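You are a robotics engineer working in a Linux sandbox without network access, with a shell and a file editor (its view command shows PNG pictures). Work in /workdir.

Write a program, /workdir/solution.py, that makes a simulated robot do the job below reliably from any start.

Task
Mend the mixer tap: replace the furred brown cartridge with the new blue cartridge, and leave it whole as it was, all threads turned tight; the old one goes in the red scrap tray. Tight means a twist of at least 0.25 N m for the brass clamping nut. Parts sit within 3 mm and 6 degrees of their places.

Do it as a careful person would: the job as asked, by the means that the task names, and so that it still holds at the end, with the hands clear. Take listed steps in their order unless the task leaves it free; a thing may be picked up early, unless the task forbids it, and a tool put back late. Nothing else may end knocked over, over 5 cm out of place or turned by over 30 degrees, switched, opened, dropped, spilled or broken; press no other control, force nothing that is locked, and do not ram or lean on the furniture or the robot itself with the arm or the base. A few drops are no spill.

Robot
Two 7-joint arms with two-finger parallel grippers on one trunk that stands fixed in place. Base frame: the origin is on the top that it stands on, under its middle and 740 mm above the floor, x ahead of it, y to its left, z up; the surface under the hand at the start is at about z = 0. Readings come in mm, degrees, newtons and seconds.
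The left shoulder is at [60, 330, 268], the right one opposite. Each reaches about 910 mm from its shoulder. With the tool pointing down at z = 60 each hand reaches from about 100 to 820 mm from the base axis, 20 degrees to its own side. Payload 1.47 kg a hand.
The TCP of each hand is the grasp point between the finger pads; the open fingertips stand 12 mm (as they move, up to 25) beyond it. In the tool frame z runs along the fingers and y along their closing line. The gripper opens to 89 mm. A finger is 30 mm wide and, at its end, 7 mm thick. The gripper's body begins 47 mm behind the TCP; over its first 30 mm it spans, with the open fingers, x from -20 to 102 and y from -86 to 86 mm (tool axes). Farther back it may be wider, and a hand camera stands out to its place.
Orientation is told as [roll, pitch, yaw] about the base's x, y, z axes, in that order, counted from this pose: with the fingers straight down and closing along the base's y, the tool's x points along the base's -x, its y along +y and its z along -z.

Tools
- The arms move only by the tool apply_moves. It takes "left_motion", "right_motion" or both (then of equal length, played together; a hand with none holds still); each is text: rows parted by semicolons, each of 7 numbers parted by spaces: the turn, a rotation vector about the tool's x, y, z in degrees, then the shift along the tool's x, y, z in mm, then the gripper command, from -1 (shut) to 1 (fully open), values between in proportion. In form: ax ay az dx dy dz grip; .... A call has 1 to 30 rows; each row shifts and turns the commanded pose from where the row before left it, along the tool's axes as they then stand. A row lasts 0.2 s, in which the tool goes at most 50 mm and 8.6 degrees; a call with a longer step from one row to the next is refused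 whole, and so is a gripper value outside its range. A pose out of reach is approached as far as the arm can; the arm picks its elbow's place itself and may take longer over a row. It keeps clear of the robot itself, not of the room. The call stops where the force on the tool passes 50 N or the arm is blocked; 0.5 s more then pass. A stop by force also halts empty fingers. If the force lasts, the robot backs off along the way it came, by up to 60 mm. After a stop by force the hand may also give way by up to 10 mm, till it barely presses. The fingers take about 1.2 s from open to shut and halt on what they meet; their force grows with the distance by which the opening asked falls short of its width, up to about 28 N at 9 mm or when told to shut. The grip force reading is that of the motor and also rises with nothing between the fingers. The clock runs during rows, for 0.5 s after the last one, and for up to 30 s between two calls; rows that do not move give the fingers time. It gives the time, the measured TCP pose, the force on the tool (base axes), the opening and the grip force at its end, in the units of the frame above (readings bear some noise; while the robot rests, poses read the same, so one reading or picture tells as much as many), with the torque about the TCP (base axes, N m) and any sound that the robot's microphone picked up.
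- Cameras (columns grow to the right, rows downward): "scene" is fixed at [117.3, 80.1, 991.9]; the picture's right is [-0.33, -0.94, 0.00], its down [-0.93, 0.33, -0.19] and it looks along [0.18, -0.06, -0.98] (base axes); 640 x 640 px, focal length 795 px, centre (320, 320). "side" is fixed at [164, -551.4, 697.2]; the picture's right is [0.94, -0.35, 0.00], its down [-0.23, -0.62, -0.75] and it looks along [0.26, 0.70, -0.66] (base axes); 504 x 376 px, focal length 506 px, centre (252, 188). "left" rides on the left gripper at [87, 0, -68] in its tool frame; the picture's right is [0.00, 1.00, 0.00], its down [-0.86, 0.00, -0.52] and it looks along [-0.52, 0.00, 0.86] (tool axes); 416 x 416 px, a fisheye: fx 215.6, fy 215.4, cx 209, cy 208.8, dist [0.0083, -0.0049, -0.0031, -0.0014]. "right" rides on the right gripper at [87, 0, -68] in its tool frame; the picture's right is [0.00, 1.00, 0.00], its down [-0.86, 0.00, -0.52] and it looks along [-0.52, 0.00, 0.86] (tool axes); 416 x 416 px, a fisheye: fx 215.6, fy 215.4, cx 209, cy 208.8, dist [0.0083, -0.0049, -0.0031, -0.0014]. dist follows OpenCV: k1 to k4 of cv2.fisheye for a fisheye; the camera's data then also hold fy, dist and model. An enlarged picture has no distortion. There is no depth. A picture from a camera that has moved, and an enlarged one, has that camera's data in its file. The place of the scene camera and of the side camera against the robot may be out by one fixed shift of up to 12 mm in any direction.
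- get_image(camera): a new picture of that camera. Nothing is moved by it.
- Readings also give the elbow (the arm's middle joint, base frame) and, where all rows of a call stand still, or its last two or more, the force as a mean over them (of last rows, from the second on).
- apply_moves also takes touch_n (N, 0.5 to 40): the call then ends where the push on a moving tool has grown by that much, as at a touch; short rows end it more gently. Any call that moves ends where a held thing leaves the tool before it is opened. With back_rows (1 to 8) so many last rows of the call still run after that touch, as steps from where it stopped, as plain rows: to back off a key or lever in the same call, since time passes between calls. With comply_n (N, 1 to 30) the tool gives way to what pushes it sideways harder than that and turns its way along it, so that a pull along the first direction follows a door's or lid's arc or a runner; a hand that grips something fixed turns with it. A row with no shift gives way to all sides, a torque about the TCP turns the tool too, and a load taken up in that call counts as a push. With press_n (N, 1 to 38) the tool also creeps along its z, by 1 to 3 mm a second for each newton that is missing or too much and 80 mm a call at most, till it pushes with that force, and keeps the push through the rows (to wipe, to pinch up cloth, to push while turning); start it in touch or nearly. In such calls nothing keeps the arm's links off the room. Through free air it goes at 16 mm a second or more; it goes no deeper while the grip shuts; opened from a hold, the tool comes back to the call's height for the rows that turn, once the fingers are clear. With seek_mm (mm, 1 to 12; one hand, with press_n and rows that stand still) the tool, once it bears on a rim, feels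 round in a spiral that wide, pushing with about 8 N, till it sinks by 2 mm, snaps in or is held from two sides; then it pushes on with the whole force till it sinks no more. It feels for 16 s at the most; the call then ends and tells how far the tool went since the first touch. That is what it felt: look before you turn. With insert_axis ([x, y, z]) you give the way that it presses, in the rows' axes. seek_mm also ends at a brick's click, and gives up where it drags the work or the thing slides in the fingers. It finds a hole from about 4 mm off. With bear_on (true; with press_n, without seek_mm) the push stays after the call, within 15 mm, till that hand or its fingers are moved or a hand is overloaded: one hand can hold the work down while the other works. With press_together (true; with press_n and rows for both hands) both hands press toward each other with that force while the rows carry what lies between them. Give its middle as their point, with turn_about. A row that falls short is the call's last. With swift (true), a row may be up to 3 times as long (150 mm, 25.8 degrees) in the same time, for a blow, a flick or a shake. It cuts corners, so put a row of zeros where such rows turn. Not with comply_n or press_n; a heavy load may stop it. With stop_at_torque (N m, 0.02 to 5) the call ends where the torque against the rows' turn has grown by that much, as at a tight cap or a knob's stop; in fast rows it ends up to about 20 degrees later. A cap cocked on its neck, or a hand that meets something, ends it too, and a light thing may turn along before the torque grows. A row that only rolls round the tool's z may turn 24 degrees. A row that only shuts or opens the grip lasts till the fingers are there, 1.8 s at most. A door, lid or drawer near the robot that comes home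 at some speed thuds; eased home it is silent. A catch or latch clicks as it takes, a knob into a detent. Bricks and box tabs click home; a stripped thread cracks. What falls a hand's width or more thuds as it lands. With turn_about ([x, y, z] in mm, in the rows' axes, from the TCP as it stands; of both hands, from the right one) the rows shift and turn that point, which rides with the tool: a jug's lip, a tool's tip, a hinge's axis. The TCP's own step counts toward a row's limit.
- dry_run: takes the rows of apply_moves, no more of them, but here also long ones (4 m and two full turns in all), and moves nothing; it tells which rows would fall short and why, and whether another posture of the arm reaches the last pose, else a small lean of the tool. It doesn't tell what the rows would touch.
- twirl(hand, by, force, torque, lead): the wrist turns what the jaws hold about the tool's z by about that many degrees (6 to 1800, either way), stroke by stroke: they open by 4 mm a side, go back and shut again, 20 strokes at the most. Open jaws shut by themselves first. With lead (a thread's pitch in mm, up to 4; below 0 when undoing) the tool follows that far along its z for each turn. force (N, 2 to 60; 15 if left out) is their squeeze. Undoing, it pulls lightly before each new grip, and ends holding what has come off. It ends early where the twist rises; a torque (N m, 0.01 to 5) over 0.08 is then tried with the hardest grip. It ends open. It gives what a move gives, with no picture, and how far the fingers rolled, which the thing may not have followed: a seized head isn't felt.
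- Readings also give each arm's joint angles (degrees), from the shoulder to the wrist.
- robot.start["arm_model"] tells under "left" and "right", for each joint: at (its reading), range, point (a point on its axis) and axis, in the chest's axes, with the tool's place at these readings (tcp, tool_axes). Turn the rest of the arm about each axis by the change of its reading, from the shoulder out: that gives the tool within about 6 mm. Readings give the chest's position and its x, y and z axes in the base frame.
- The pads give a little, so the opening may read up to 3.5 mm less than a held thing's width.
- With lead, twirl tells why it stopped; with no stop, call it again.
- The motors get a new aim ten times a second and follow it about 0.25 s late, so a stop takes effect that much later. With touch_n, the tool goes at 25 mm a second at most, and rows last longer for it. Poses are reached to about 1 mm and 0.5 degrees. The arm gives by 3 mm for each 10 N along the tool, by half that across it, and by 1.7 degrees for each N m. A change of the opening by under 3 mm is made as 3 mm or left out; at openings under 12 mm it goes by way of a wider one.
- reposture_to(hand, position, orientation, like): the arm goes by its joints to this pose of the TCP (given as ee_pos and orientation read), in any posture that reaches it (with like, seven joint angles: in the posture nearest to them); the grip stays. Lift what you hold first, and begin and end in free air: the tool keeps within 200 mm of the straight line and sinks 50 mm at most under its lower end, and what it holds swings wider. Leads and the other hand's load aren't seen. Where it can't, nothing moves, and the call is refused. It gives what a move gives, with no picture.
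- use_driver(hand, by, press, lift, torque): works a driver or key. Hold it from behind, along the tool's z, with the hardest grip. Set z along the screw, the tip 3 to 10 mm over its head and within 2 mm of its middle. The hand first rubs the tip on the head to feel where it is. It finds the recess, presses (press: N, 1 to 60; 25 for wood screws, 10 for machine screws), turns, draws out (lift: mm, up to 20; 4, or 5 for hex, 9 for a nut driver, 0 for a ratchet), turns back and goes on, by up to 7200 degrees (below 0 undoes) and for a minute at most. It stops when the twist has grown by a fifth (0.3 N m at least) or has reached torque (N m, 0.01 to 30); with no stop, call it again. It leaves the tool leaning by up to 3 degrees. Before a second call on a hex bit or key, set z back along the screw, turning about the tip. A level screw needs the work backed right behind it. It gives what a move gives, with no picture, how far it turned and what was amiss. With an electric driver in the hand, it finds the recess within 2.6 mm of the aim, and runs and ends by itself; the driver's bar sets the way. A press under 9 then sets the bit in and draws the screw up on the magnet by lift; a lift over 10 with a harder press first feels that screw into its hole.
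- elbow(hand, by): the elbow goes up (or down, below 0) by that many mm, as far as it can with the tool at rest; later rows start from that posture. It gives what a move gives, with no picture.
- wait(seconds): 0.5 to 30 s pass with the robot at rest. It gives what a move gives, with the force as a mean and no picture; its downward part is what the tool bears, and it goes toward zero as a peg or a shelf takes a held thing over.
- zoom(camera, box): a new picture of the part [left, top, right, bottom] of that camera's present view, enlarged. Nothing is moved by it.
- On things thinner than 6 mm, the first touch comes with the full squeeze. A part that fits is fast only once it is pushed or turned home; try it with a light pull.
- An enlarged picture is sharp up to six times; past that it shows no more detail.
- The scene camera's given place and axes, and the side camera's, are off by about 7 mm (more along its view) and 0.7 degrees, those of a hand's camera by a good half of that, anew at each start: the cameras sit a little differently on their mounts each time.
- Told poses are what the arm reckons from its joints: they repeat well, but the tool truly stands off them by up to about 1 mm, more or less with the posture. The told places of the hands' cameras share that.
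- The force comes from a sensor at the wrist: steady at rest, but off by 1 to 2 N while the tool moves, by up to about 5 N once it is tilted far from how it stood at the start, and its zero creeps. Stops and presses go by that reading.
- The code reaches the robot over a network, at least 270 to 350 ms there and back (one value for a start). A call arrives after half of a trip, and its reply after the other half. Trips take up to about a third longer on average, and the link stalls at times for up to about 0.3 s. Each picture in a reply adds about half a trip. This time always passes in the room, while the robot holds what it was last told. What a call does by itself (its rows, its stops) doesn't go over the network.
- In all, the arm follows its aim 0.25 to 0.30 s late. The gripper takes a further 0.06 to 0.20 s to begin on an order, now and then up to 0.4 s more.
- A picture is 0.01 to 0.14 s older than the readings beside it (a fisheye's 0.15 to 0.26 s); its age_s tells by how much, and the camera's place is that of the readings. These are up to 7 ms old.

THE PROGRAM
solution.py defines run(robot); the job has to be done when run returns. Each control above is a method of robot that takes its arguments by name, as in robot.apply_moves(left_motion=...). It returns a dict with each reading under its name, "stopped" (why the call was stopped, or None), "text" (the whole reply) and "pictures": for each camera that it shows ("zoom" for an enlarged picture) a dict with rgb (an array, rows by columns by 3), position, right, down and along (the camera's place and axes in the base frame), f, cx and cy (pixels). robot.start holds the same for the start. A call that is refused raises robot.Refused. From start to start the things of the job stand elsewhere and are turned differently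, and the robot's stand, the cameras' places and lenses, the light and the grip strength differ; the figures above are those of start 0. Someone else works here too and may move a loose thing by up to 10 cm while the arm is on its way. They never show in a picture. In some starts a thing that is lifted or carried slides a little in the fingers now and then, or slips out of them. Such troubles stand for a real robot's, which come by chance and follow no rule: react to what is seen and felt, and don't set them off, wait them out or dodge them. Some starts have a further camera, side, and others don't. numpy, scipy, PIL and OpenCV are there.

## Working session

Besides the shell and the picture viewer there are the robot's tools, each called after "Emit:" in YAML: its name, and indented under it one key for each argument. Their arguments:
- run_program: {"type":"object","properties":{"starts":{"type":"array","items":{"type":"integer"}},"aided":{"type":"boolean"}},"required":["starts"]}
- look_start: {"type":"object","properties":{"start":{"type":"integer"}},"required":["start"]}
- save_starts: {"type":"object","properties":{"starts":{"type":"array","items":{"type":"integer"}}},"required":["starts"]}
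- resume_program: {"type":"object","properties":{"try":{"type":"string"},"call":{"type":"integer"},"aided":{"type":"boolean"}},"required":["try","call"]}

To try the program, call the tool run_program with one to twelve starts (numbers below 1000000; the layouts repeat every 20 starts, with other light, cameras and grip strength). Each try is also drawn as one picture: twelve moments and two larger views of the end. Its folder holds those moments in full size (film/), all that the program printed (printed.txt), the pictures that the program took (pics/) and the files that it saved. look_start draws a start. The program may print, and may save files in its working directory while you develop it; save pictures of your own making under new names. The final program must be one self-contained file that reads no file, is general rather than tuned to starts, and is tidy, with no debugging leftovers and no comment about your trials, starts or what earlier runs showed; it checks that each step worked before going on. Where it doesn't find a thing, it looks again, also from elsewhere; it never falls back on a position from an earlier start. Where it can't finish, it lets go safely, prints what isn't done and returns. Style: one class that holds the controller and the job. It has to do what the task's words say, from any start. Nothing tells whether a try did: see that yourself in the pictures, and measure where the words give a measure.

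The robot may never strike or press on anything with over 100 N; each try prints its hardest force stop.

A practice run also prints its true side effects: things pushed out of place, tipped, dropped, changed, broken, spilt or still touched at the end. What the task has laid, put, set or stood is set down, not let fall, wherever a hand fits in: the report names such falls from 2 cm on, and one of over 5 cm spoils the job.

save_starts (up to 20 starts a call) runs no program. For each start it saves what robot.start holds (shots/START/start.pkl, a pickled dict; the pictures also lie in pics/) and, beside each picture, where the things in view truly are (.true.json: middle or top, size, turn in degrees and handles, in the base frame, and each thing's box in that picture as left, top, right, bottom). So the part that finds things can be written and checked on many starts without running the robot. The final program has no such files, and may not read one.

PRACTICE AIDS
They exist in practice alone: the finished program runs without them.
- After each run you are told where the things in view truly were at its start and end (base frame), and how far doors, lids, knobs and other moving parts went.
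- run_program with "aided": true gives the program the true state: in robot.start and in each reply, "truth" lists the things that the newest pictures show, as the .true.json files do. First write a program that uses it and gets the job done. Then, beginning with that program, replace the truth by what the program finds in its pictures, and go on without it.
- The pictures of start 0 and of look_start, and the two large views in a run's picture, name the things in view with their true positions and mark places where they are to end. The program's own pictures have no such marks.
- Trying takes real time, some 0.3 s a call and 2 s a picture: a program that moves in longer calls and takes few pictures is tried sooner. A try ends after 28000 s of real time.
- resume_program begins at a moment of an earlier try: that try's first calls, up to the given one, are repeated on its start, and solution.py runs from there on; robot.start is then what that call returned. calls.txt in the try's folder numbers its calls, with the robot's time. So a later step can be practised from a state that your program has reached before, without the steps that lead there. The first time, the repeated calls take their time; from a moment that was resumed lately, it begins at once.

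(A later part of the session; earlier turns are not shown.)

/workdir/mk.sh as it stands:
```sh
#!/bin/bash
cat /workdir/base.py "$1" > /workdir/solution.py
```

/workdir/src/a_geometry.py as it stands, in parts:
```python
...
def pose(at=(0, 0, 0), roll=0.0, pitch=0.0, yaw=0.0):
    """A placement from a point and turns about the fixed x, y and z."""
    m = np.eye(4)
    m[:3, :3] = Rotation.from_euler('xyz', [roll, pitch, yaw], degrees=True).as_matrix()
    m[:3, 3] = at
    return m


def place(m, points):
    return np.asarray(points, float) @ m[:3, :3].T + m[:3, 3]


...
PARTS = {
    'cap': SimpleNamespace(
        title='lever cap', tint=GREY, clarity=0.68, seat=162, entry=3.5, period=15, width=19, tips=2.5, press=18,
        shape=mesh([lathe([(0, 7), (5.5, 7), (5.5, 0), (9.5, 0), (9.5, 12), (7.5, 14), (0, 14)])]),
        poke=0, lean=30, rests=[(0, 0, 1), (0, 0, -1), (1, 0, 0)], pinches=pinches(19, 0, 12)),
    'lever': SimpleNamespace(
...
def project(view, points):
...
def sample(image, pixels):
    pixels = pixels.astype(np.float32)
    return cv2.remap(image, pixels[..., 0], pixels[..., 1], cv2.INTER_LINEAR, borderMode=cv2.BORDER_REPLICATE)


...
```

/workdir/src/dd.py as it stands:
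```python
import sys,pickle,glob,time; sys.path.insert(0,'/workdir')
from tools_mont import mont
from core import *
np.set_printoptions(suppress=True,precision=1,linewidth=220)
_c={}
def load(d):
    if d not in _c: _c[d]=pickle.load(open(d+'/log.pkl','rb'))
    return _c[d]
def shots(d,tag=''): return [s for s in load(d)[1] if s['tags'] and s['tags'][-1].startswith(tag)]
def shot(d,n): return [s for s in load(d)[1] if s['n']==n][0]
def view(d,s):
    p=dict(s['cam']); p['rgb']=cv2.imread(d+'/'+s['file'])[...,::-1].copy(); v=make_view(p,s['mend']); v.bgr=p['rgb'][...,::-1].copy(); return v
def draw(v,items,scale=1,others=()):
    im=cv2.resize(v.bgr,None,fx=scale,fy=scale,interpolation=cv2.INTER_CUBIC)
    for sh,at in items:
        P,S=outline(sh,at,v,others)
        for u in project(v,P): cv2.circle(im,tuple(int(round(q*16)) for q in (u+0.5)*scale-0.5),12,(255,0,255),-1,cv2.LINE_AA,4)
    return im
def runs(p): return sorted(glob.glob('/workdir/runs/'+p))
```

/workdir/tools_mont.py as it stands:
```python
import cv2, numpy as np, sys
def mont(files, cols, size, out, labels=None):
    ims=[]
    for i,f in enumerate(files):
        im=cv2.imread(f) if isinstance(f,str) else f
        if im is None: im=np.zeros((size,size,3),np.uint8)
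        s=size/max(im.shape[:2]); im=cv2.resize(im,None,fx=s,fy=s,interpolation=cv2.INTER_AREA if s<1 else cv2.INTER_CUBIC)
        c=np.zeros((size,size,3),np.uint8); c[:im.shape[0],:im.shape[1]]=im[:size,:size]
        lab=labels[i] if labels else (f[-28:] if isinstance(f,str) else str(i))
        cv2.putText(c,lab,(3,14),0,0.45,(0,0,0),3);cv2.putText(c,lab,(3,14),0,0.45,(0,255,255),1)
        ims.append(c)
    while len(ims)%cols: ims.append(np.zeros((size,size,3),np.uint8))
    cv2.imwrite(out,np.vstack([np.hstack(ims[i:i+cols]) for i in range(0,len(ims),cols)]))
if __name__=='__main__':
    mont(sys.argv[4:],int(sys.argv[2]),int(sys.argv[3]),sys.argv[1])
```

```bash
cd /workdir; grep "==\|!!" runs/020_start{0,1,2}/log.txt | cut -c1-260 | sed 's#runs/020_##; s#/log.txt##'
```

```text
start0:  44  == OFFSET S1 cap [1.6 0.5] (array([5.6, 5.4]), [-0.7, 0.6, 8.4], 'moved', array([ 0.6, -0.5]), 'ori', array([-0.2, -0.3,  0. ]), 'tilt', 0)
start0:  52  == OFFSET S1 cap [-0.  -0.9] (array([6.1, 5.8]), [-0.5, 0.3, 7.8], 'moved', array([ 0.2, -0.5]), 'ori', array([-0. , -0.3,  0. ]), 'tilt', 0)
start0:  60  == OFFSET S1 cap [-1.5 -0.5] (array([5.2, 0.9]), [0.2, 1.5, 8.3], 'moved', array([ 1.1, -0.1]), 'ori', array([ 0.1, -0. ,  0. ]), 'tilt', 1)
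start0:  67  == OFFSET S1 cap [-0.1  2. ] [np.float64(1.057765214354049)]
start0:  75  == OFFSET S1 cap [-2.4  0. ] (array([6. , 1.4]), [2.8, 1.7, 1.0], 'moved', array([1.4, 0.4]), 'ori', array([0. , 0.1, 0. ]), 'tilt', 0)
start0: 102  == OFFSET S1 lever [0.9 0.4] (array([14.2, 12.9]), [-5.6, -0.1, 5.6], 'moved', array([-0.6, -0.2]), 'ori', array([-0.3,  0.5, -0.1]), 'tilt', 0)
start0: 110  == OFFSET S1 lever [-0.1 -1. ] (array([13.5, 13.3]), [-3.6, 3.2, 7.1], 'moved', array([0.6, 0.3]), 'ori', array([-0.1, -0. , -0. ]), 'tilt', 1)
start0: 117  == OFFSET S1 lever [-1.2 -0. ] [np.float64(1.7850165036664691)]
start0: 125  == OFFSET S1 lever [0.1 2.4] (array([12.7, 12.4]), [-4.6, -1.4, 6.6], 'moved', array([ 0.1, -0.9]), 'ori', array([-0.4,  0.4,  0.3]), 'tilt', 0)
start0: 133  == OFFSET S1 lever [-1.6 -0.2] (array([11.6,  1.4]), [-1.3, 3.1, 8.9], 'moved', array([1.3, 0.3]), 'ori', array([-0.1,  0. , -0.2]), 'tilt', 1)
start0: 160  == OFFSET S1 ring [ 0.7 -0.1] (array([13.5, 13.7]), [-1.9, -0.3, 8.3], 'moved', array([ 0.6, -0.9]), 'ori', array([-0.1, -0.3,  0.4]), 'tilt', 1)
start0: 168  == OFFSET S1 ring [-0.2 -1.4] (array([13.3, 13.2]), [-1.3, -0.4, 8.0], 'moved', array([ 1.1, -1.2]), 'ori', array([-0.3, -0.2, -0.1]), 'tilt', 0)
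start0: 176  == OFFSET S1 ring [-1.7 -0.3] (array([13.4, 13.2]), [-1.9, -0.7, 8.4], 'moved', array([ 1.3, -1.3]), 'ori', array([ 0.2, -0. , -0.1]), 'tilt', 1)
start0: 184  == OFFSET S1 ring [-0.   2.4] (array([13. ,  1.1]), [-1.8, -3.1, 1.5], 'moved', array([ 1. , -0.4]), 'ori', array([-0.4,  0.1, -0.2]), 'tilt', 0)
start0: 192  == OFFSET S1 ring [-2.5  0.5] (array([13.1, 13. ]), [-1.4, -1.0, 6.0], 'moved', array([ 1.1, -0.1]), 'ori', array([-0.4, -0.1,  0.1]), 'tilt', 1)
start0: 218  == OFFSET S1 dome [ 1.5 -0.3] [np.float64(0.9981328059878649)]
start0: 226  == OFFSET S1 dome [ 0.5 -0.8] (array([28. , 27.8]), [-2.7, 2.3, 8.1], 'moved', array([-0.3,  0.2]), 'ori', array([ 0.2, -0.1, -0.1]), 'tilt', 1)
start0: 234  == OFFSET S1 dome [-1.3 -0. ] (array([27.6, 27.2]), [-1.0, 1.4, 6.9], 'moved', array([-0.1, -0.7]), 'ori', array([ 0.1, -0.2, -0. ]), 'tilt', 1)
start0: 242  == OFFSET S1 dome [-0.1  2.6] (array([27.9, 27.4]), [-0.4, 1.9, 6.8], 'moved', array([ 1. , -0.3]), 'ori', array([-0.5, -0.1, -0. ]), 'tilt', 1)
start0: 250  == OFFSET S1 dome [-1.8  0.1] (array([28. , 27.3]), [-3.2, 1.1, 8.4], 'moved', array([ 0.3, -0.3]), 'ori', array([ 0.2, -0. ,  0.1]), 'tilt', 1)
start0: 295  == OFFSET S1 nut [1.7 0.3] (array([26.9, 26.8]), [-1.8, 0.3, 6.3], 'moved', array([ 1. , -0.5]), 'ori', array([ 0.3, -0.6,  0.1]), 'tilt', 1)
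start0: 302  == OFFSET S1 nut [ 0.4 -1.1] [np.float64(7.824055509325746)]
start0: 310  == OFFSET S1 nut [-1.4 -0. ] (array([26.5, 26.4]), [-0.5, 0.5, 7.3], 'moved', array([ 1.9, -0.8]), 'ori', array([ 0.6, -0.1, -0.2]), 'tilt', 1)
start0: 318  == OFFSET S1 nut [0.4 2.4] (array([26.5, 26.3]), [-1.5, 0.8, 6.2], 'moved', array([ 1.2, -0.2]), 'ori', array([-0. , -0.3,  0.1]), 'tilt', 0)
start0: 326  == OFFSET S1 nut [-2.4 -0.5] (array([27.1, 26.9]), [-2.1, 1.1, 7.9], 'moved', array([ 1.3, -1. ]), 'ori', array([0.1, 0.3, 0.2]), 'tilt', 0)
start0: 353  == OFFSET S1 old [ 1.5 -0.2] [np.float64(-0.03338932615068302)]
start0: 361  == OFFSET S1 old [-0.4 -1.6] (array([19.5, 19.4]), [-1.0, 1.3, 6.5], 'moved', array([ 0.9, -1.1]), 'ori', array([-0.1,  0.2,  0.1]), 'tilt', 0)
start0: 368  == OFFSET S1 old [-0.9  0. ] [np.float64(-0.08130326439783175)]
start0: 376  == OFFSET S1 old [-0.6  2.3] (array([19.3, 16.6]), [1.7, -1.9, 0.5], 'moved', array([ 0.8, -1. ]), 'ori', array([-0.2, -0.2, -0.1]), 'tilt', 0)
start0: 384  == OFFSET S1 old [-2.9  0.3] (array([20.1, 19.9]), [-0.6, 1.5, 6.0], 'moved', array([1. , 0.1]), 'ori', array([-0.1, -0.1, -0.1]), 'tilt', 1)
start1:  43  == OFFSET S2 cap [ 1.2 -0.1] [np.float64(1.1072698724759107)]
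start1:  51  == OFFSET S2 cap [-0.2 -1.6] (array([5.7, 5.5]), [0.2, -0.1, 6.2], 'moved', array([ 0.2, -0.8]), 'ori', array([ 0.1, -0.3,  0. ]), 'tilt', 0)
start1:  58  == OFFSET S2 cap [-1.1  0.4] [np.float64(1.0366623939926)]
start1:  66  == OFFSET S2 cap [0.1 2.1] (array([5.1, 0.7]), [0.0, -1.8, 3.9], 'moved', array([ 0.5, -1.1]), 'ori', array([-0.1, -0.4,  0. ]), 'tilt', 1)
start1:  74  == OFFSET S2 cap [-2.4  0.2] (array([5.6, 5.4]), [-0.1, 0.6, 5.8], 'moved', array([ 0.8, -0.6]), 'ori', array([-0.2,  0.1,  0.1]), 'tilt', 0)
start1: 102  == OFFSET S2 lever [0.8 0.4] (array([12.8,  9.3,  1.3]), [0.4, 0.1, -1.0], 'moved', array([-0.9,  0.3]), 'ori', array([ 0. , -0. ,  0.1]), 'tilt', 1)
start1: 111  == OFFSET S2 lever [-0.5 -1.3] (array([12.8,  9.6,  1.1]), [1.6, 0.9, -0.4], 'moved', array([-0.3,  1.4]), 'ori', array([ 0.1,  0.1, -0.1]), 'tilt', 1)
start1: 120  == OFFSET S2 lever [-1.8 -0.1] (array([12.4,  7.9,  1.2]), [2.9, 0.1, 0.0], 'moved', array([ 1.6, -0.2]), 'ori', array([ 0.1, -0.1, -0.1]), 'tilt', 1)
start1: 128  == OFFSET S2 lever [-0.5  1.8] (array([11.1,  2.4]), [0.4, -0.5, -0.8], 'moved', array([ 0.1, -1.8]), 'ori', array([ 0. ,  0. , -0.1]), 'tilt', 1)
start1: 137  == OFFSET S2 lever [-2.2  0.1] (array([12. ,  7.7,  1.2]), [3.2, 0.7, 0.7], 'moved', array([1.5, 0.1]), 'ori', array([-0.1, -0.1, -0.2]), 'tilt', 1)
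start1: 163  == OFFSET S2 ring [1.3 0.5] [np.float64(-1.1376427493229357)]
start1: 171  == OFFSET S2 ring [-0.2 -0.7] (array([13.1, 13.1]), [0.0, 0.4, 4.3], 'moved', array([0.3, 0.5]), 'ori', array([-0.1, -0.2,  0. ]), 'tilt', 0)
start1: 179  == OFFSET S2 ring [-1.3  0.4] (array([13.2, 13.2]), [-0.8, 1.1, 5.1], 'moved', array([ 0.1, -0.3]), 'ori', array([-0.2,  0.1,  0. ]), 'tilt', 0)
start1: 187  == OFFSET S2 ring [-0.3  2.2] (array([12.8, 12.4]), [0.3, -0.6, 4.0], 'moved', array([ 0.4, -1. ]), 'ori', array([-0. , -0.3, -0.1]), 'tilt', 1)
start1: 195  == OFFSET S2 ring [-2.5  0.4] (array([12.7, 12.8]), [0.4, -0.2, 4.5], 'moved', array([ 0.1, -0.5]), 'ori', array([-0.3, -0.2,  0.3]), 'tilt', 1)
start1: 222  == OFFSET S2 dome [0.8 0.3] (array([27.3, 27.3]), [0.3, 0.0, 4.7], 'moved', array([-0.2, -0.7]), 'ori', array([ 0.1, -0.2,  0.3]), 'tilt', 0)
start1: 231  == OFFSET S2 dome [-0.6 -0.9] (array([27.1, 16.1,  1.1]), [0.6, 0.3, 0.0], 'moved', array([0.2, 0.7]), 'ori', array([-0.,  0., -0.]), 'tilt', 0)
start1: 240  == OFFSET S2 dome [-1.6 -0.1] (array([27.7, 20.7, 19.6]), [2.7, -0.9, 0.8], 'moved', array([0.2, 0. ]), 'ori', array([-0., -0., -0.]), 'tilt', 1)
start1: 248  == OFFSET S2 dome [-0.5  2. ] (array([28.1, 28. ]), [0.2, 0.2, 4.3], 'moved', array([ 0.4, -0.1]), 'ori', array([-0. ,  0.1, -0.2]), 'tilt', 0)
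start1: 256  == OFFSET S2 dome [-2.1  0.3] (array([27.2, 27.2]), [-0.7, 0.7, 6.4], 'moved', array([ 0.1, -0.2]), 'ori', array([-0.2,  0. , -0.1]), 'tilt', 1)
start1: 307  == OFFSET S2 nut [1.4 0.3] [np.float64(8.021292532392351)]
start1: 314  == OFFSET S2 nut [ 0.4 -1.2] [np.float64(8.28346373532932)]
start1: 322  == OFFSET S2 nut [-1.3  0. ] (array([26.6, 26.4]), [0.7, 1.2, 4.0], 'moved', array([ 0.6, -0.5]), 'ori', array([ 0.3, -0.1,  0.1]), 'tilt', 0)
start1: 330  == OFFSET S2 nut [-0.2  2.2] (array([26.3, 26.4]), [-0.4, 1.5, 4.4], 'moved', array([ 0.9, -1. ]), 'ori', array([ 0.2, -0. ,  0. ]), 'tilt', 0)
start1: 338  == OFFSET S2 nut [-1.8  0.1] (array([26.4, 26.3]), [-0.1, 0.9, 6.2], 'moved', array([ 1.5, -0.8]), 'ori', array([ 0.4, -0.1,  0. ]), 'tilt', 1)
start1: 367  == OFFSET S2 old [ 1.9 -0.1] (array([17.6, 11.7, -0.4]), [0.2, 1.0, -0.3], 'moved', array([-0.1,  0.3]), 'ori', array([-0.2,  0.1, -0.1]), 'tilt', 2)
start1: 375  == OFFSET S2 old [-0.1 -1.2] (array([18.6, 18.1]), [-0.4, 1.9, 5.9], 'moved', array([0.6, 0.3]), 'ori', array([-0.1,  0.1, -0.1]), 'tilt', 1)
start1: 383  == OFFSET S2 old [-1.9  0.3] (array([18.1, 18. ]), [0.1, 0.8, 3.9], 'moved', array([ 0.3, -0. ]), 'ori', array([ 0. ,  0.2, -0.1]), 'tilt', 2)
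start1: 391  == OFFSET S2 old [-0.   2.5] (array([18.8, 18.7]), [0.2, 1.1, 4.3], 'moved', array([ 0.6, -0.2]), 'ori', array([-0. ,  0.3,  0.1]), 'tilt', 1)
start1: 399  == OFFSET S2 old [-2.5  0.1] (array([18.2, 18.3]), [-0.6, 2.3, 4.7], 'moved', array([ 0. , -0.2]), 'ori', array([0.2, 0.2, 0. ]), 'tilt', 2)
start2:  45  == OFFSET S3 cap [1.6 0.1] (array([6.2, 3.7]), [0.0, -0.2, 0.8], 'moved', array([ 1.5, -0.1]), 'ori', array([-0.3, -0. ,  0. ]), 'tilt', 17)
start2:  53  == OFFSET S3 cap [-0.2 -1.5] (array([4.9, 1.6]), [0.1, 1.1, 1.3], 'moved', array([-0.1,  0.7]), 'ori', array([ 0.4, -0. ,  0.1]), 'tilt', 1)
start2:  60  == OFFSET S3 cap [-1.1  0.3] [np.float64(1.7444057672282725)]
start2:  68  == OFFSET S3 cap [-0.8  2.6] (array([ 6., -4.]), [-3.3, -2.0, 11.0], 'moved', array([-0.2, -1.8]), 'ori', array([-0.2, -0.2, -0. ]), 'tilt', 0)
start2:  76  == OFFSET S3 cap [-2.8  0.2] (array([ 5.2, -4. ]), [2.3, 1.6, 9.9], 'moved', array([ 1.3, -0.3]), 'ori', array([ 0.1, -0.3,  0.1]), 'tilt', 0)
start2: 103  == OFFSET S3 lever [1.1 0.6] (array([14.9,  3.3]), [-1.0, -0.1, 0.0], 'moved', array([-0.9, -0.2]), 'ori', array([ 0. , -0.4, -0.1]), 'tilt', 4)
start2: 111  == OFFSET S3 lever [ 0.5 -1.2] (array([13.5, 12.9]), [-0.2, 0.7, -0.6], 'moved', array([-0.1,  0.2]), 'ori', array([-0.1,  0.1,  0. ]), 'tilt', 1)
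start2: 118  == OFFSET S3 lever [-1.1  0.9] [np.float64(1.831234696730661)]
start2: 126  == OFFSET S3 lever [-0.7  2.3] (array([14. , 13.9]), [-0.5, -1.1, 0.1], 'moved', array([ 0.4, -0.8]), 'ori', array([-0.5, -0. ,  0.1]), 'tilt', 1)
start2: 133  == OFFSET S3 lever [-2.2  0. ] [np.float64(2.7687315977771334)]
start2: 159  == OFFSET S3 ring [ 1.1 -0.7] [np.float64(-0.14152616000365015)]
start2: 167  == OFFSET S3 ring [ 0.5 -1.3] (array([13.6, 13.3]), [-0.1, -0.1, 0.0], 'moved', array([ 0.5, -0.2]), 'ori', array([ 0. ,  0.1, -0. ]), 'tilt', 1)
start2: 175  == OFFSET S3 ring [-1.4  0.9] (array([13.5, -4. ]), [0.4, 2.8, 10.2], 'moved', array([0.6, 0.2]), 'ori', array([-0. , -0.1, -0. ]), 'tilt', 0)
start2: 183  == OFFSET S3 ring [-0.8  2.2] (array([13.4, 13.1]), [-0.1, -0.9, 0.8], 'moved', array([ 1. , -0.4]), 'ori', array([-0.1, -0. , -0.1]), 'tilt', 2)
start2: 191  == OFFSET S3 ring [-2.4  0.6] (array([13.6, 12.7]), [-0.2, -0.4, 0.2], 'moved', array([0.5, 0.1]), 'ori', array([0.1, 0.1, 0. ]), 'tilt', 8)
start2: 217  == OFFSET S3 dome [1.2 0.2] [np.float64(1.3676356974388284)]
start2: 225  == OFFSET S3 dome [-0.3 -1.3] (array([27.9, 27.4]), [0.2, -0.6, -0.2], 'moved', array([-0. , -0.5]), 'ori', array([0.3, 0. , 0.2]), 'tilt', 1)
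start2: 232  == OFFSET S3 dome [-1.7 -0.4] [np.float64(1.8096577116825898)]
start2: 241  == OFFSET S3 dome [0.1 1.3] (array([28.1, 18.7, 18.8]), [1.1, -2.0, 0.4], 'moved', array([ 0.4, -2. ]), 'ori', array([-0.4, -0.6, -0.4]), 'tilt', 5)
start2: 249  == OFFSET S3 dome [-2.3 -0.1] (array([28. , 27.3]), [0.1, -1.3, 0.3], 'moved', array([-0.9, -0.6]), 'ori', array([ 0.2,  0. , -0. ]), 'tilt', 2)
start2: 294  == OFFSET S3 nut [ 1.3 -0.1] (array([27.1, 27.2]), [0.3, -0.3, 0.1], 'moved', array([ 0.9, -0.8]), 'ori', array([ 0. , -0.2,  0.2]), 'tilt', 0)
start2: 302  == OFFSET S3 nut [-0.5 -1.7] (array([27.7, 27.5]), [0.5, -0.5, 0.7], 'moved', array([ 0.6, -0.5]), 'ori', array([ 0.1,  0. , -0. ]), 'tilt', 0)
start2: 310  == OFFSET S3 nut [-1.4  0.1] (array([26.7, 26.9]), [-0.1, -0.6, 0.9], 'moved', array([ 1.1, -0.3]), 'ori', array([ 0.5,  0.1, -0. ]), 'tilt', 1)
start2: 318  == OFFSET S3 nut [-0.3  2.1] (array([26.7, 26.9]), [0.2, -0.3, 0.6], 'moved', array([ 0.8, -0.9]), 'ori', array([ 0.2, -0.4, -0.4]), 'tilt', 0)
start2: 326  == OFFSET S3 nut [-1.7  0.4] (array([27.2, 27.3]), [0.4, -0.3, 0.5], 'moved', array([ 0.8, -0.3]), 'ori', array([0.2, 0. , 0.3]), 'tilt', 0)
start2: 353  == OFFSET S3 old [ 1.1 -0.4] [np.float64(-1.3292363237943903)]
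start2: 361  == OFFSET S3 old [ 0.1 -1.3] (array([18.8, 18. ]), [0.3, 0.0, 0.7], 'moved', array([ 0.9, -0. ]), 'ori', array([0.1, 0. , 0.1]), 'tilt', 1)
start2: 369  == OFFSET S3 old [-1.5  0.4] (array([19.1, 18.6]), [0.7, 0.0, 0.5], 'moved', array([ 1.2, -0.2]), 'ori', array([-0.2, -0.2, -0.1]), 'tilt', 1)
start2: 377  == OFFSET S3 old [-0.3  2.1] (array([19.7, 19.4]), [0.3, -0.1, 0.7], 'moved', array([ 0.2, -0.4]), 'ori', array([0.2, 0.1, 0.1]), 'tilt', 1)
start2: 385  == OFFSET S3 old [-2.2 -0.1] (array([20.2, 19.6]), [0.2, -0.7, 0.4], 'moved', array([ 1.5, -0.4]), 'ori', array([-0. , -0.2,  0. ]), 'tilt', 0)
```

```bash
cd /workdir; cat src/mk.sh 2>/dev/null; ls src; grep "==\|!!" runs/020_start{3,4,6,8,9,10,11,13,19}/log.txt | cut -c1-200 | sed 's#runs/020_##; s#/log.txt##'
```

```text
#!/bin/sh
cd /workdir/src; cat a_geometry.py b_class.py > core.py
if [ "$1" = final ]; then cp core.py ../solution.py; else cat core.py dev_wrap.py $1 > ../solution.py; fi
python -c "import ast;ast.parse(open('/workdir/solution.py').read())"
a_geometry.py
b_class.py
core.py
dd.py
dev_wrap.py
ed.py
m_test1.py
mk.sh
o1.py
o2.py
start3:  49  == INVERT cap [306.0, -48.0, 17.0] 0
start3:  72  == INVERT cap [305.0, -49.0, 17.0] 0
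start3:  86  == FETCHED cap
start3:  92  == DROPPED cap [349.0, -86.0, 17.0] 180
start3: 223      !! choose_grip cap LookupError("the hand can't get at the lever cap")
start3: 223    !! take_off cap LookupError("the hand can't get at the lever cap")
start3: 343      !! choose_grip cap LookupError("the hand can't get at the lever cap")
start3: 343    !! take_off cap LookupError("the hand can't get at the lever cap")
start3: 407      !! choose_grip cap LookupError("the hand can't get at the lever cap")
start3: 407    !! take_off cap LookupError("the hand can't get at the lever cap")
start3: 608        !! examine cap LookupError('the hand met something on its way')
start3: 608      !! search cap LookupError('the hand met something on its way')
start3: 608    !! take_off cap LookupError('the hand met something on its way')
start3: 835        !! examine cap LookupError('the hand met something on its way')
start3: 835      !! search cap LookupError('the hand met something on its way')
start3: 835    !! take_off cap LookupError('the hand met something on its way')
start3:1064        !! examine cap LookupError('the hand met something on its way')
start3:1064      !! search cap LookupError('the hand met something on its way')
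start3:1064    !! take_off cap LookupError('the hand met something on its way')
start3:1075      !! choose_grip cap LookupError("the hand can't get at the lever cap")
start3:1075    !! take_off cap LookupError("the hand can't get at the lever cap")
start3:1105  == INVERT lever [370.0, -58.0, 26.0] 0
start3:1130  == INVERT lever [306.0, -49.0, 26.0] 0
start3:1143  == FETCHED lever
start3:1149  == DROPPED lever [359.0, -53.0, 26.0] 0
start3:1175  == PARKED lever [302.0, -48.0, 26.0] 0
start4:  41  == FETCHED new
start4:  47  == DROPPED new [500.0, 280.0, 14.0] 90
start4: 111    !! choose_grip new LookupError("the hand can't get at the new cartridge")
start4: 175    !! search new LookupError('the new cartridge was not found')
start4: 264  == INVERT lever [402.0, 12.0, 26.0] 0
start4: 287  == INVERT lever [402.0, 12.0, 26.0] 0
start4: 300  == FETCHED lever
start4: 346  == FETCHED lever
start4: 352  == DROPPED lever [451.0, -46.0, 26.0] 0
start4: 378  == PARKED lever [401.0, 13.0, 26.0] 0
start6:  40    !! search new LookupError('the new cartridge was not found')
start8:  50  == INVERT cap [381.0, 315.0, 17.0] 0
start8:  73  == INVERT cap [381.0, 315.0, 17.0] 0
start8:  86  == FETCHED cap
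start8:  92  == DROPPED cap [379.0, 313.0, 17.0] 180
start8: 162  == PARKED cap [381.0, 315.0, 17.0] 0
start8: 264  == INVERT nut [441.0, 297.0, 25.0] 180
start8: 288  == INVERT nut [428.0, 258.0, 25.0] 180
start8: 367      !! landing nut LookupError('there is no room to set the clamping nut down')
start8: 367    !! set_down nut LookupError('there is no room to set the clamping nut down')
start8: 428      !! landing nut LookupError('there is no room to set the clamping nut down')
start8: 428    !! set_down nut LookupError('there is no room to set the clamping nut down')
start8: 539  == FETCHED nut
start8: 545  == DROPPED nut [398.0, 286.0, 25.0] 180
start8: 692  == PARKED nut [427.0, 257.0, 25.0] 0
start9:  75  == FETCHED ring
start9:  81  == DROPPED ring [406.0, 3.0, 16.0] 0
start9:  94  == FETCHED ring
start9: 100  == DROPPED ring [409.0, -20.0, 16.0] 0
start9: 124  == PARKED ring [381.0, 3.0, 16.0] 0
start9: 190  == INVERT nut [422.0, 90.0, 25.0] 180
start9: 214  == INVERT nut [426.0, 136.0, 25.0] 180
start9: 275  == FETCHED nut
start9: 281  == DROPPED nut [447.0, 115.0, 25.0] 0
start9: 303  == PARKED nut [426.0, 135.0, 25.0] 0
start10:  47    !! set_down cap LookupError('the lever cap slipped out of the fingers')
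start10:  71  == INVERT cap [374.0, 3.0, 17.0] 0
start10:  94  == INVERT cap [374.0, 2.0, 17.0] 0
start10: 108  == FETCHED cap
start10: 114  == DROPPED cap [412.0, 64.0, 19.0] 90
start10: 193  == PARKED cap [374.0, 2.0, 17.0] 0
start10: 271    !! set_down dome LookupError('the hand met something on its way')
start10: 306    !! set_down dome LookupError('the hand met something on its way')
start10: 349  == INVERT dome [366.0, 427.0, 30.0] 180
start10: 383  == INVERT dome [425.0, 54.0, 30.0] 180
start10: 444  == FETCHED dome
start10: 450  == DROPPED dome [387.0, 88.0, 38.0] 161
start10: 476    !! take_off dome LookupError('the fingers missed the dome cover')
start10: 553  == PARKED dome [424.0, 55.0, 30.0] 0
start11:  67  == INVERT lever [376.0, 265.0, 26.0] 0
start11:  90  == INVERT lever [375.0, 267.0, 26.0] 0
start11: 103  == FETCHED lever
start11: 111  == DROPPED lever [365.0, 193.0, 26.0] 0
start11: 134      !! set_down lever LookupError('the lever slipped out of the fingers')
start11: 134    !! take_off lever LookupError('the lever slipped out of the fingers')
start11: 143      !! choose_grip lever LookupError("the hand can't get at the lever")
start11: 143    !! take_off lever LookupError("the hand can't get at the lever")
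start11: 194  == PARKED lever [374.0, 268.0, 26.0] 0
start11: 275  == INVERT nut [336.0, 403.0, 25.0] 180
start11: 299  == INVERT nut [377.0, 382.0, 25.0] 180
start11: 360  == FETCHED nut
start11: 366  == DROPPED nut [400.0, 358.0, 25.0] 0
start11: 390  == PARKED nut [376.0, 383.0, 25.0] 0
start13:  68  == INVERT lever [385.0, 4.0, 26.0] 0
start13:  91  == INVERT lever [385.0, 3.0, 26.0] 0
start13: 104  == FETCHED lever
start13: 110  == DROPPED lever [431.0, -42.0, 26.0] 0
start13: 135  == PARKED lever [384.0, 4.0, 26.0] 0
start13: 174  == INVERT dome [416.0, 217.0, 37.0] 90
start13: 224  == INVERT dome [426.0, 218.0, 30.0] 180
start13: 284  == FETCHED dome
start13: 290  == DROPPED dome [364.0, 280.0, 30.0] 180
start13: 365  == PARKED dome [426.0, 217.0, 30.0] 0
start19:  89  == FETCHED new
start19:  95  == DROPPED new [497.0, 273.0, 14.0] 90
start19: 210  == FETCHED new
start19: 218  == DROPPED new [381.0, 184.0, 24.0] 90
start19: 299  == PARKED new [374.0, 268.0, 49.0] 0
start19: 318  == INVERT cap [425.0, 33.0, 17.0] 0
start19: 341  == INVERT cap [425.0, 33.0, 17.0] 0
start19: 355  == FETCHED cap
start19: 361  == DROPPED cap [404.0, 54.0, 19.0] 90
start19: 411  == PARKED cap [423.0, 36.0, 17.0] 0
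start19: 432  == INVERT lever [425.0, 131.0, 26.0] 0
start19: 455  == INVERT lever [425.0, 129.0, 26.0] 0
start19: 468  == FETCHED lever
start19: 474  == DROPPED lever [426.0, 17.0, 26.0] 0
start19: 509  == PARKED lever [433.0, 73.0, 26.0] 0
```

```bash
cd /workdir; cat runs/020_start6/log.txt | head -30 | cut -c1-220; ls runs/020_start6; python tools_mont.py v/a.png 3 500 $(ls runs/020_start6/00*survey*.png runs/020_start6/00*examine*.png | head -9)
```

```text
   4    spot_tap  w 0.63 [297.6 132.7   0. ] yaw 179.8 | true [281.0, 135.0, 52.0] -90.0 (3.4s)
  14    calibrate  [1.2 5.4 0.5] [304.7 135.6   0.1] yaw 179.8 | true [281.0, 135.0, 52.0] -90.0 (0.8s)
  20    survey  ('tray', array([ 333., -122.,   10.]), [330.0, -127.0, 25.0]) (0.4s)
  20    search new t 40.6
  26      examine new spot [214.  38.] w 0.00 NONE true [204.0, 34.0, 49.0] 0 (2.9s)
  32        measure_tap  w 0.67 [304.2 135.4   0.1] yaw 179.8 | true [281.0, 135.0, 52.0] -90.0 (0.2s)
  34      find_on_tap new w 0.43 NONE (3.9s)
  40    !! search new LookupError('the new cartridge was not found')
  40  Traceback (most recent call last):
  File "solution.py", line 1385, in run
    MAIN(job)
    ~~~~^^^^^
  File "solution.py", line 1447, in MAIN
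    job.get_ready(); job.spot_tap(); job.calibrate(); job.survey(); job.find('new')
                                                                    ~~~~~~~~^^^^^^^
  File "solution.py", line 981, in find
    self.places[name] = self.search(name) if at is None else at
                        ~~~~~~~~~~~^^^^^^
  File "solution.py", line 1341, in method
    r = getattr(TapMender, name)(self, *a, **k)
  File "solution.py", line 969, in search
    raise LookupError(f'the {PARTS[name].title} was not found')
LookupError: the new cartridge was not found

  40  END t 84.2 cpu 12
0004_spot_tap.png
0006_calibrate.png
0008_calibrate.png
0010_calibrate.png
0012_calibrate.png
0014_calibrate.png
0016_survey.png
0018_survey.png
0020_survey.png
0022_search-new.png
0026_search-new_examine-new.png
0028_search-new.png
0030_search-new.png
0032_find_on_tap-new_measure_tap.png
0034_search-new_find_on_tap-new.png
0036_search-new.png
0038_search-new.png
0040_search-new.png
calls.txt
film
film.png
log.pkl
log.txt
maps.npz
pics
printed.txt
solution.py
```

View /workdir/v/a.png

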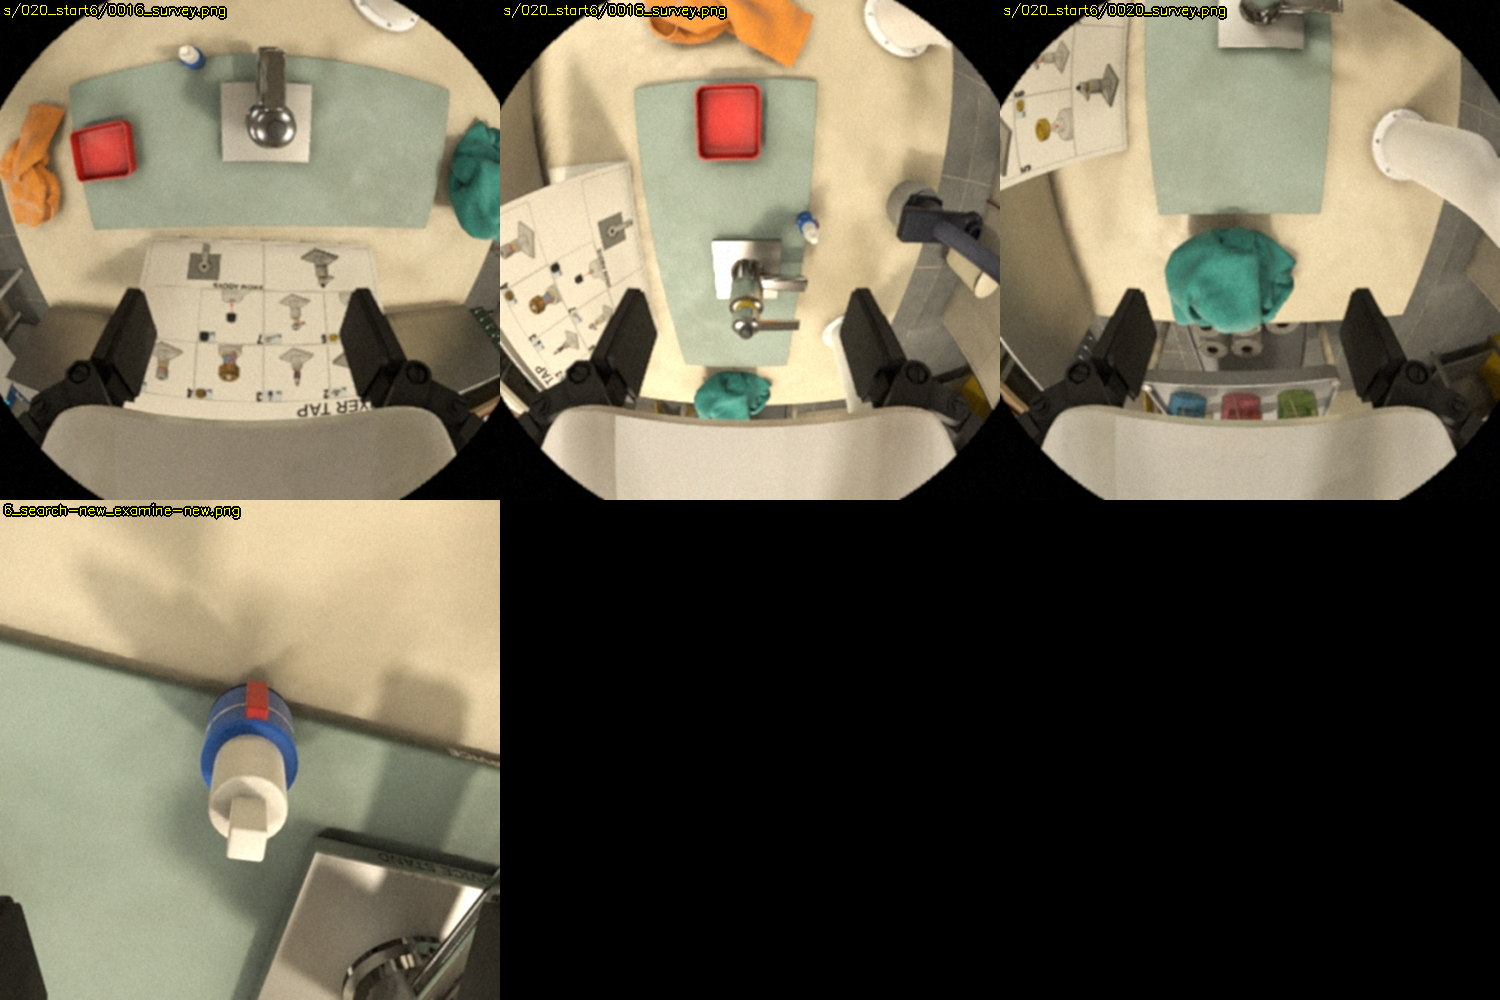

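```bash
cd /workdir/src; cat > o3.py <<'E'
from dd import *
import collections
# tint statistics on fitted parts in all examine / find_on_tap / grasp shots with known truth
res=collections.defaultdict(list)
for d in runs('020_*')+runs('019_*'):
    for s in shots(d):
        t=s['tags'][-1]
        if not t.startswith('examine'): continue
        name=t.split('-')[1]; tr=s['truth'].get(name)
        if tr is None or s['n']-tr['n']>0: continue
        v=view(d,s); p=PARTS[name]
        if tr['tilt']>5: continue
        at=pose(tr['centre'],yaw=tr['yaw']-90)@pose(-p.shape.middle)
        px=project(v,place(at,p.shape.points[::7]))
        if not (np.all(px>0) and np.all(px<v.size)): continue
        T=sample(v.tint,px[None])[0]; dist=norm(T-p.tint,axis=1)
        k=np.argsort(dist)[:len(dist)//5]
        res[name,d[-7:]].append((np.percentile(dist,20),*T[k].mean(0)))
np.set_printoptions(precision=2)
for k in sorted(res): a=np.array(res[k]); print(k,len(a),'p20 med/max %.2f %.2f'%(np.median(a[:,0]),a[:,0].max()),a[:,1:].mean(0))
E
python o3.py
```

```text
('cap', '_start3') 4 p20 med/max 0.03 0.03 [ 0.04 -0.09]
('cap', '_start5') 2 p20 med/max 0.07 0.07 [ 0.02 -0.05]
('cap', '_start7') 2 p20 med/max 0.07 0.07 [ 0.03 -0.05]
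('cap', '_start8') 6 p20 med/max 0.03 0.04 [ 0.03 -0.09]
('cap', 'start10') 8 p20 med/max 0.13 0.13 [0.01 0.01]
('cap', 'start19') 6 p20 med/max 0.07 0.08 [ 0.03 -0.05]
('dome', '_start5') 2 p20 med/max 0.02 0.02 [ 0.04 -0.09]
('dome', '_start7') 2 p20 med/max 0.03 0.03 [ 0.04 -0.1 ]
('dome', 'start10') 8 p20 med/max 0.07 0.07 [ 0.04 -0.05]
('dome', 'start13') 4 p20 med/max 0.06 0.06 [ 0.05 -0.12]
('lever', '_start3') 6 p20 med/max 0.04 0.04 [ 0.05 -0.1 ]
('lever', '_start4') 10 p20 med/max 0.03 0.03 [ 0.04 -0.1 ]
('lever', '_start5') 2 p20 med/max 0.02 0.02 [ 0.04 -0.09]
('lever', '_start7') 6 p20 med/max 0.03 0.03 [ 0.04 -0.09]
('lever', 'start11') 7 p20 med/max 0.04 0.05 [ 0.03 -0.12]
('lever', 'start13') 6 p20 med/max 0.06 0.06 [ 0.05 -0.11]
('lever', 'start19') 4 p20 med/max 0.03 0.03 [ 0.05 -0.09]
('new', '_start0') 2 p20 med/max 0.15 0.18 [-0.36  0.43]
('new', '_start1') 2 p20 med/max 0.16 0.16 [-0.37  0.38]
('new', '_start2') 2 p20 med/max 0.14 0.20 [-0.4   0.43]
('new', '_start3') 2 p20 med/max 0.13 0.16 [-0.39  0.41]
('new', '_start4') 4 p20 med/max 0.22 0.26 [-0.37  0.43]
('new', '_start5') 4 p20 med/max 0.17 0.22 [-0.4   0.43]
('new', '_start6') 1 p20 med/max 0.35 0.35 [-0.28  0.34]
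('new', '_start7') 4 p20 med/max 0.16 0.19 [-0.36  0.43]
('new', '_start8') 2 p20 med/max 0.14 0.15 [-0.42  0.41]
('new', '_start9') 2 p20 med/max 0.19 0.19 [-0.34  0.41]
('new', 'start10') 2 p20 med/max 0.14 0.16 [-0.37  0.45]
('new', 'start11') 2 p20 med/max 0.14 0.15 [-0.41  0.39]
('new', 'start13') 2 p20 med/max 0.18 0.20 [-0.38  0.41]
('new', 'start19') 6 p20 med/max 0.18 0.24 [-0.38  0.43]
('nut', '_start5') 2 p20 med/max 0.07 0.11 [ 0.22 -0.77]
('nut', '_start7') 2 p20 med/max 0.04 0.04 [ 0.22 -0.77]
('nut', '_start8') 4 p20 med/max 0.03 0.07 [ 0.22 -0.79]
('nut', '_start9') 4 p20 med/max 0.07 0.12 [ 0.22 -0.78]
('nut', 'start11') 4 p20 med/max 0.11 0.17 [ 0.21 -0.8 ]
('old', '_start7') 4 p20 med/max 0.05 0.06 [ 0.26 -0.39]
('ring', '_start5') 2 p20 med/max 0.10 0.13 [ 0.15 -1.13]
('ring', '_start7') 2 p20 med/max 0.09 0.13 [ 0.16 -1.14]
('ring', '_start9') 4 p20 med/max 0.08 0.15 [ 0.16 -1.16]
```

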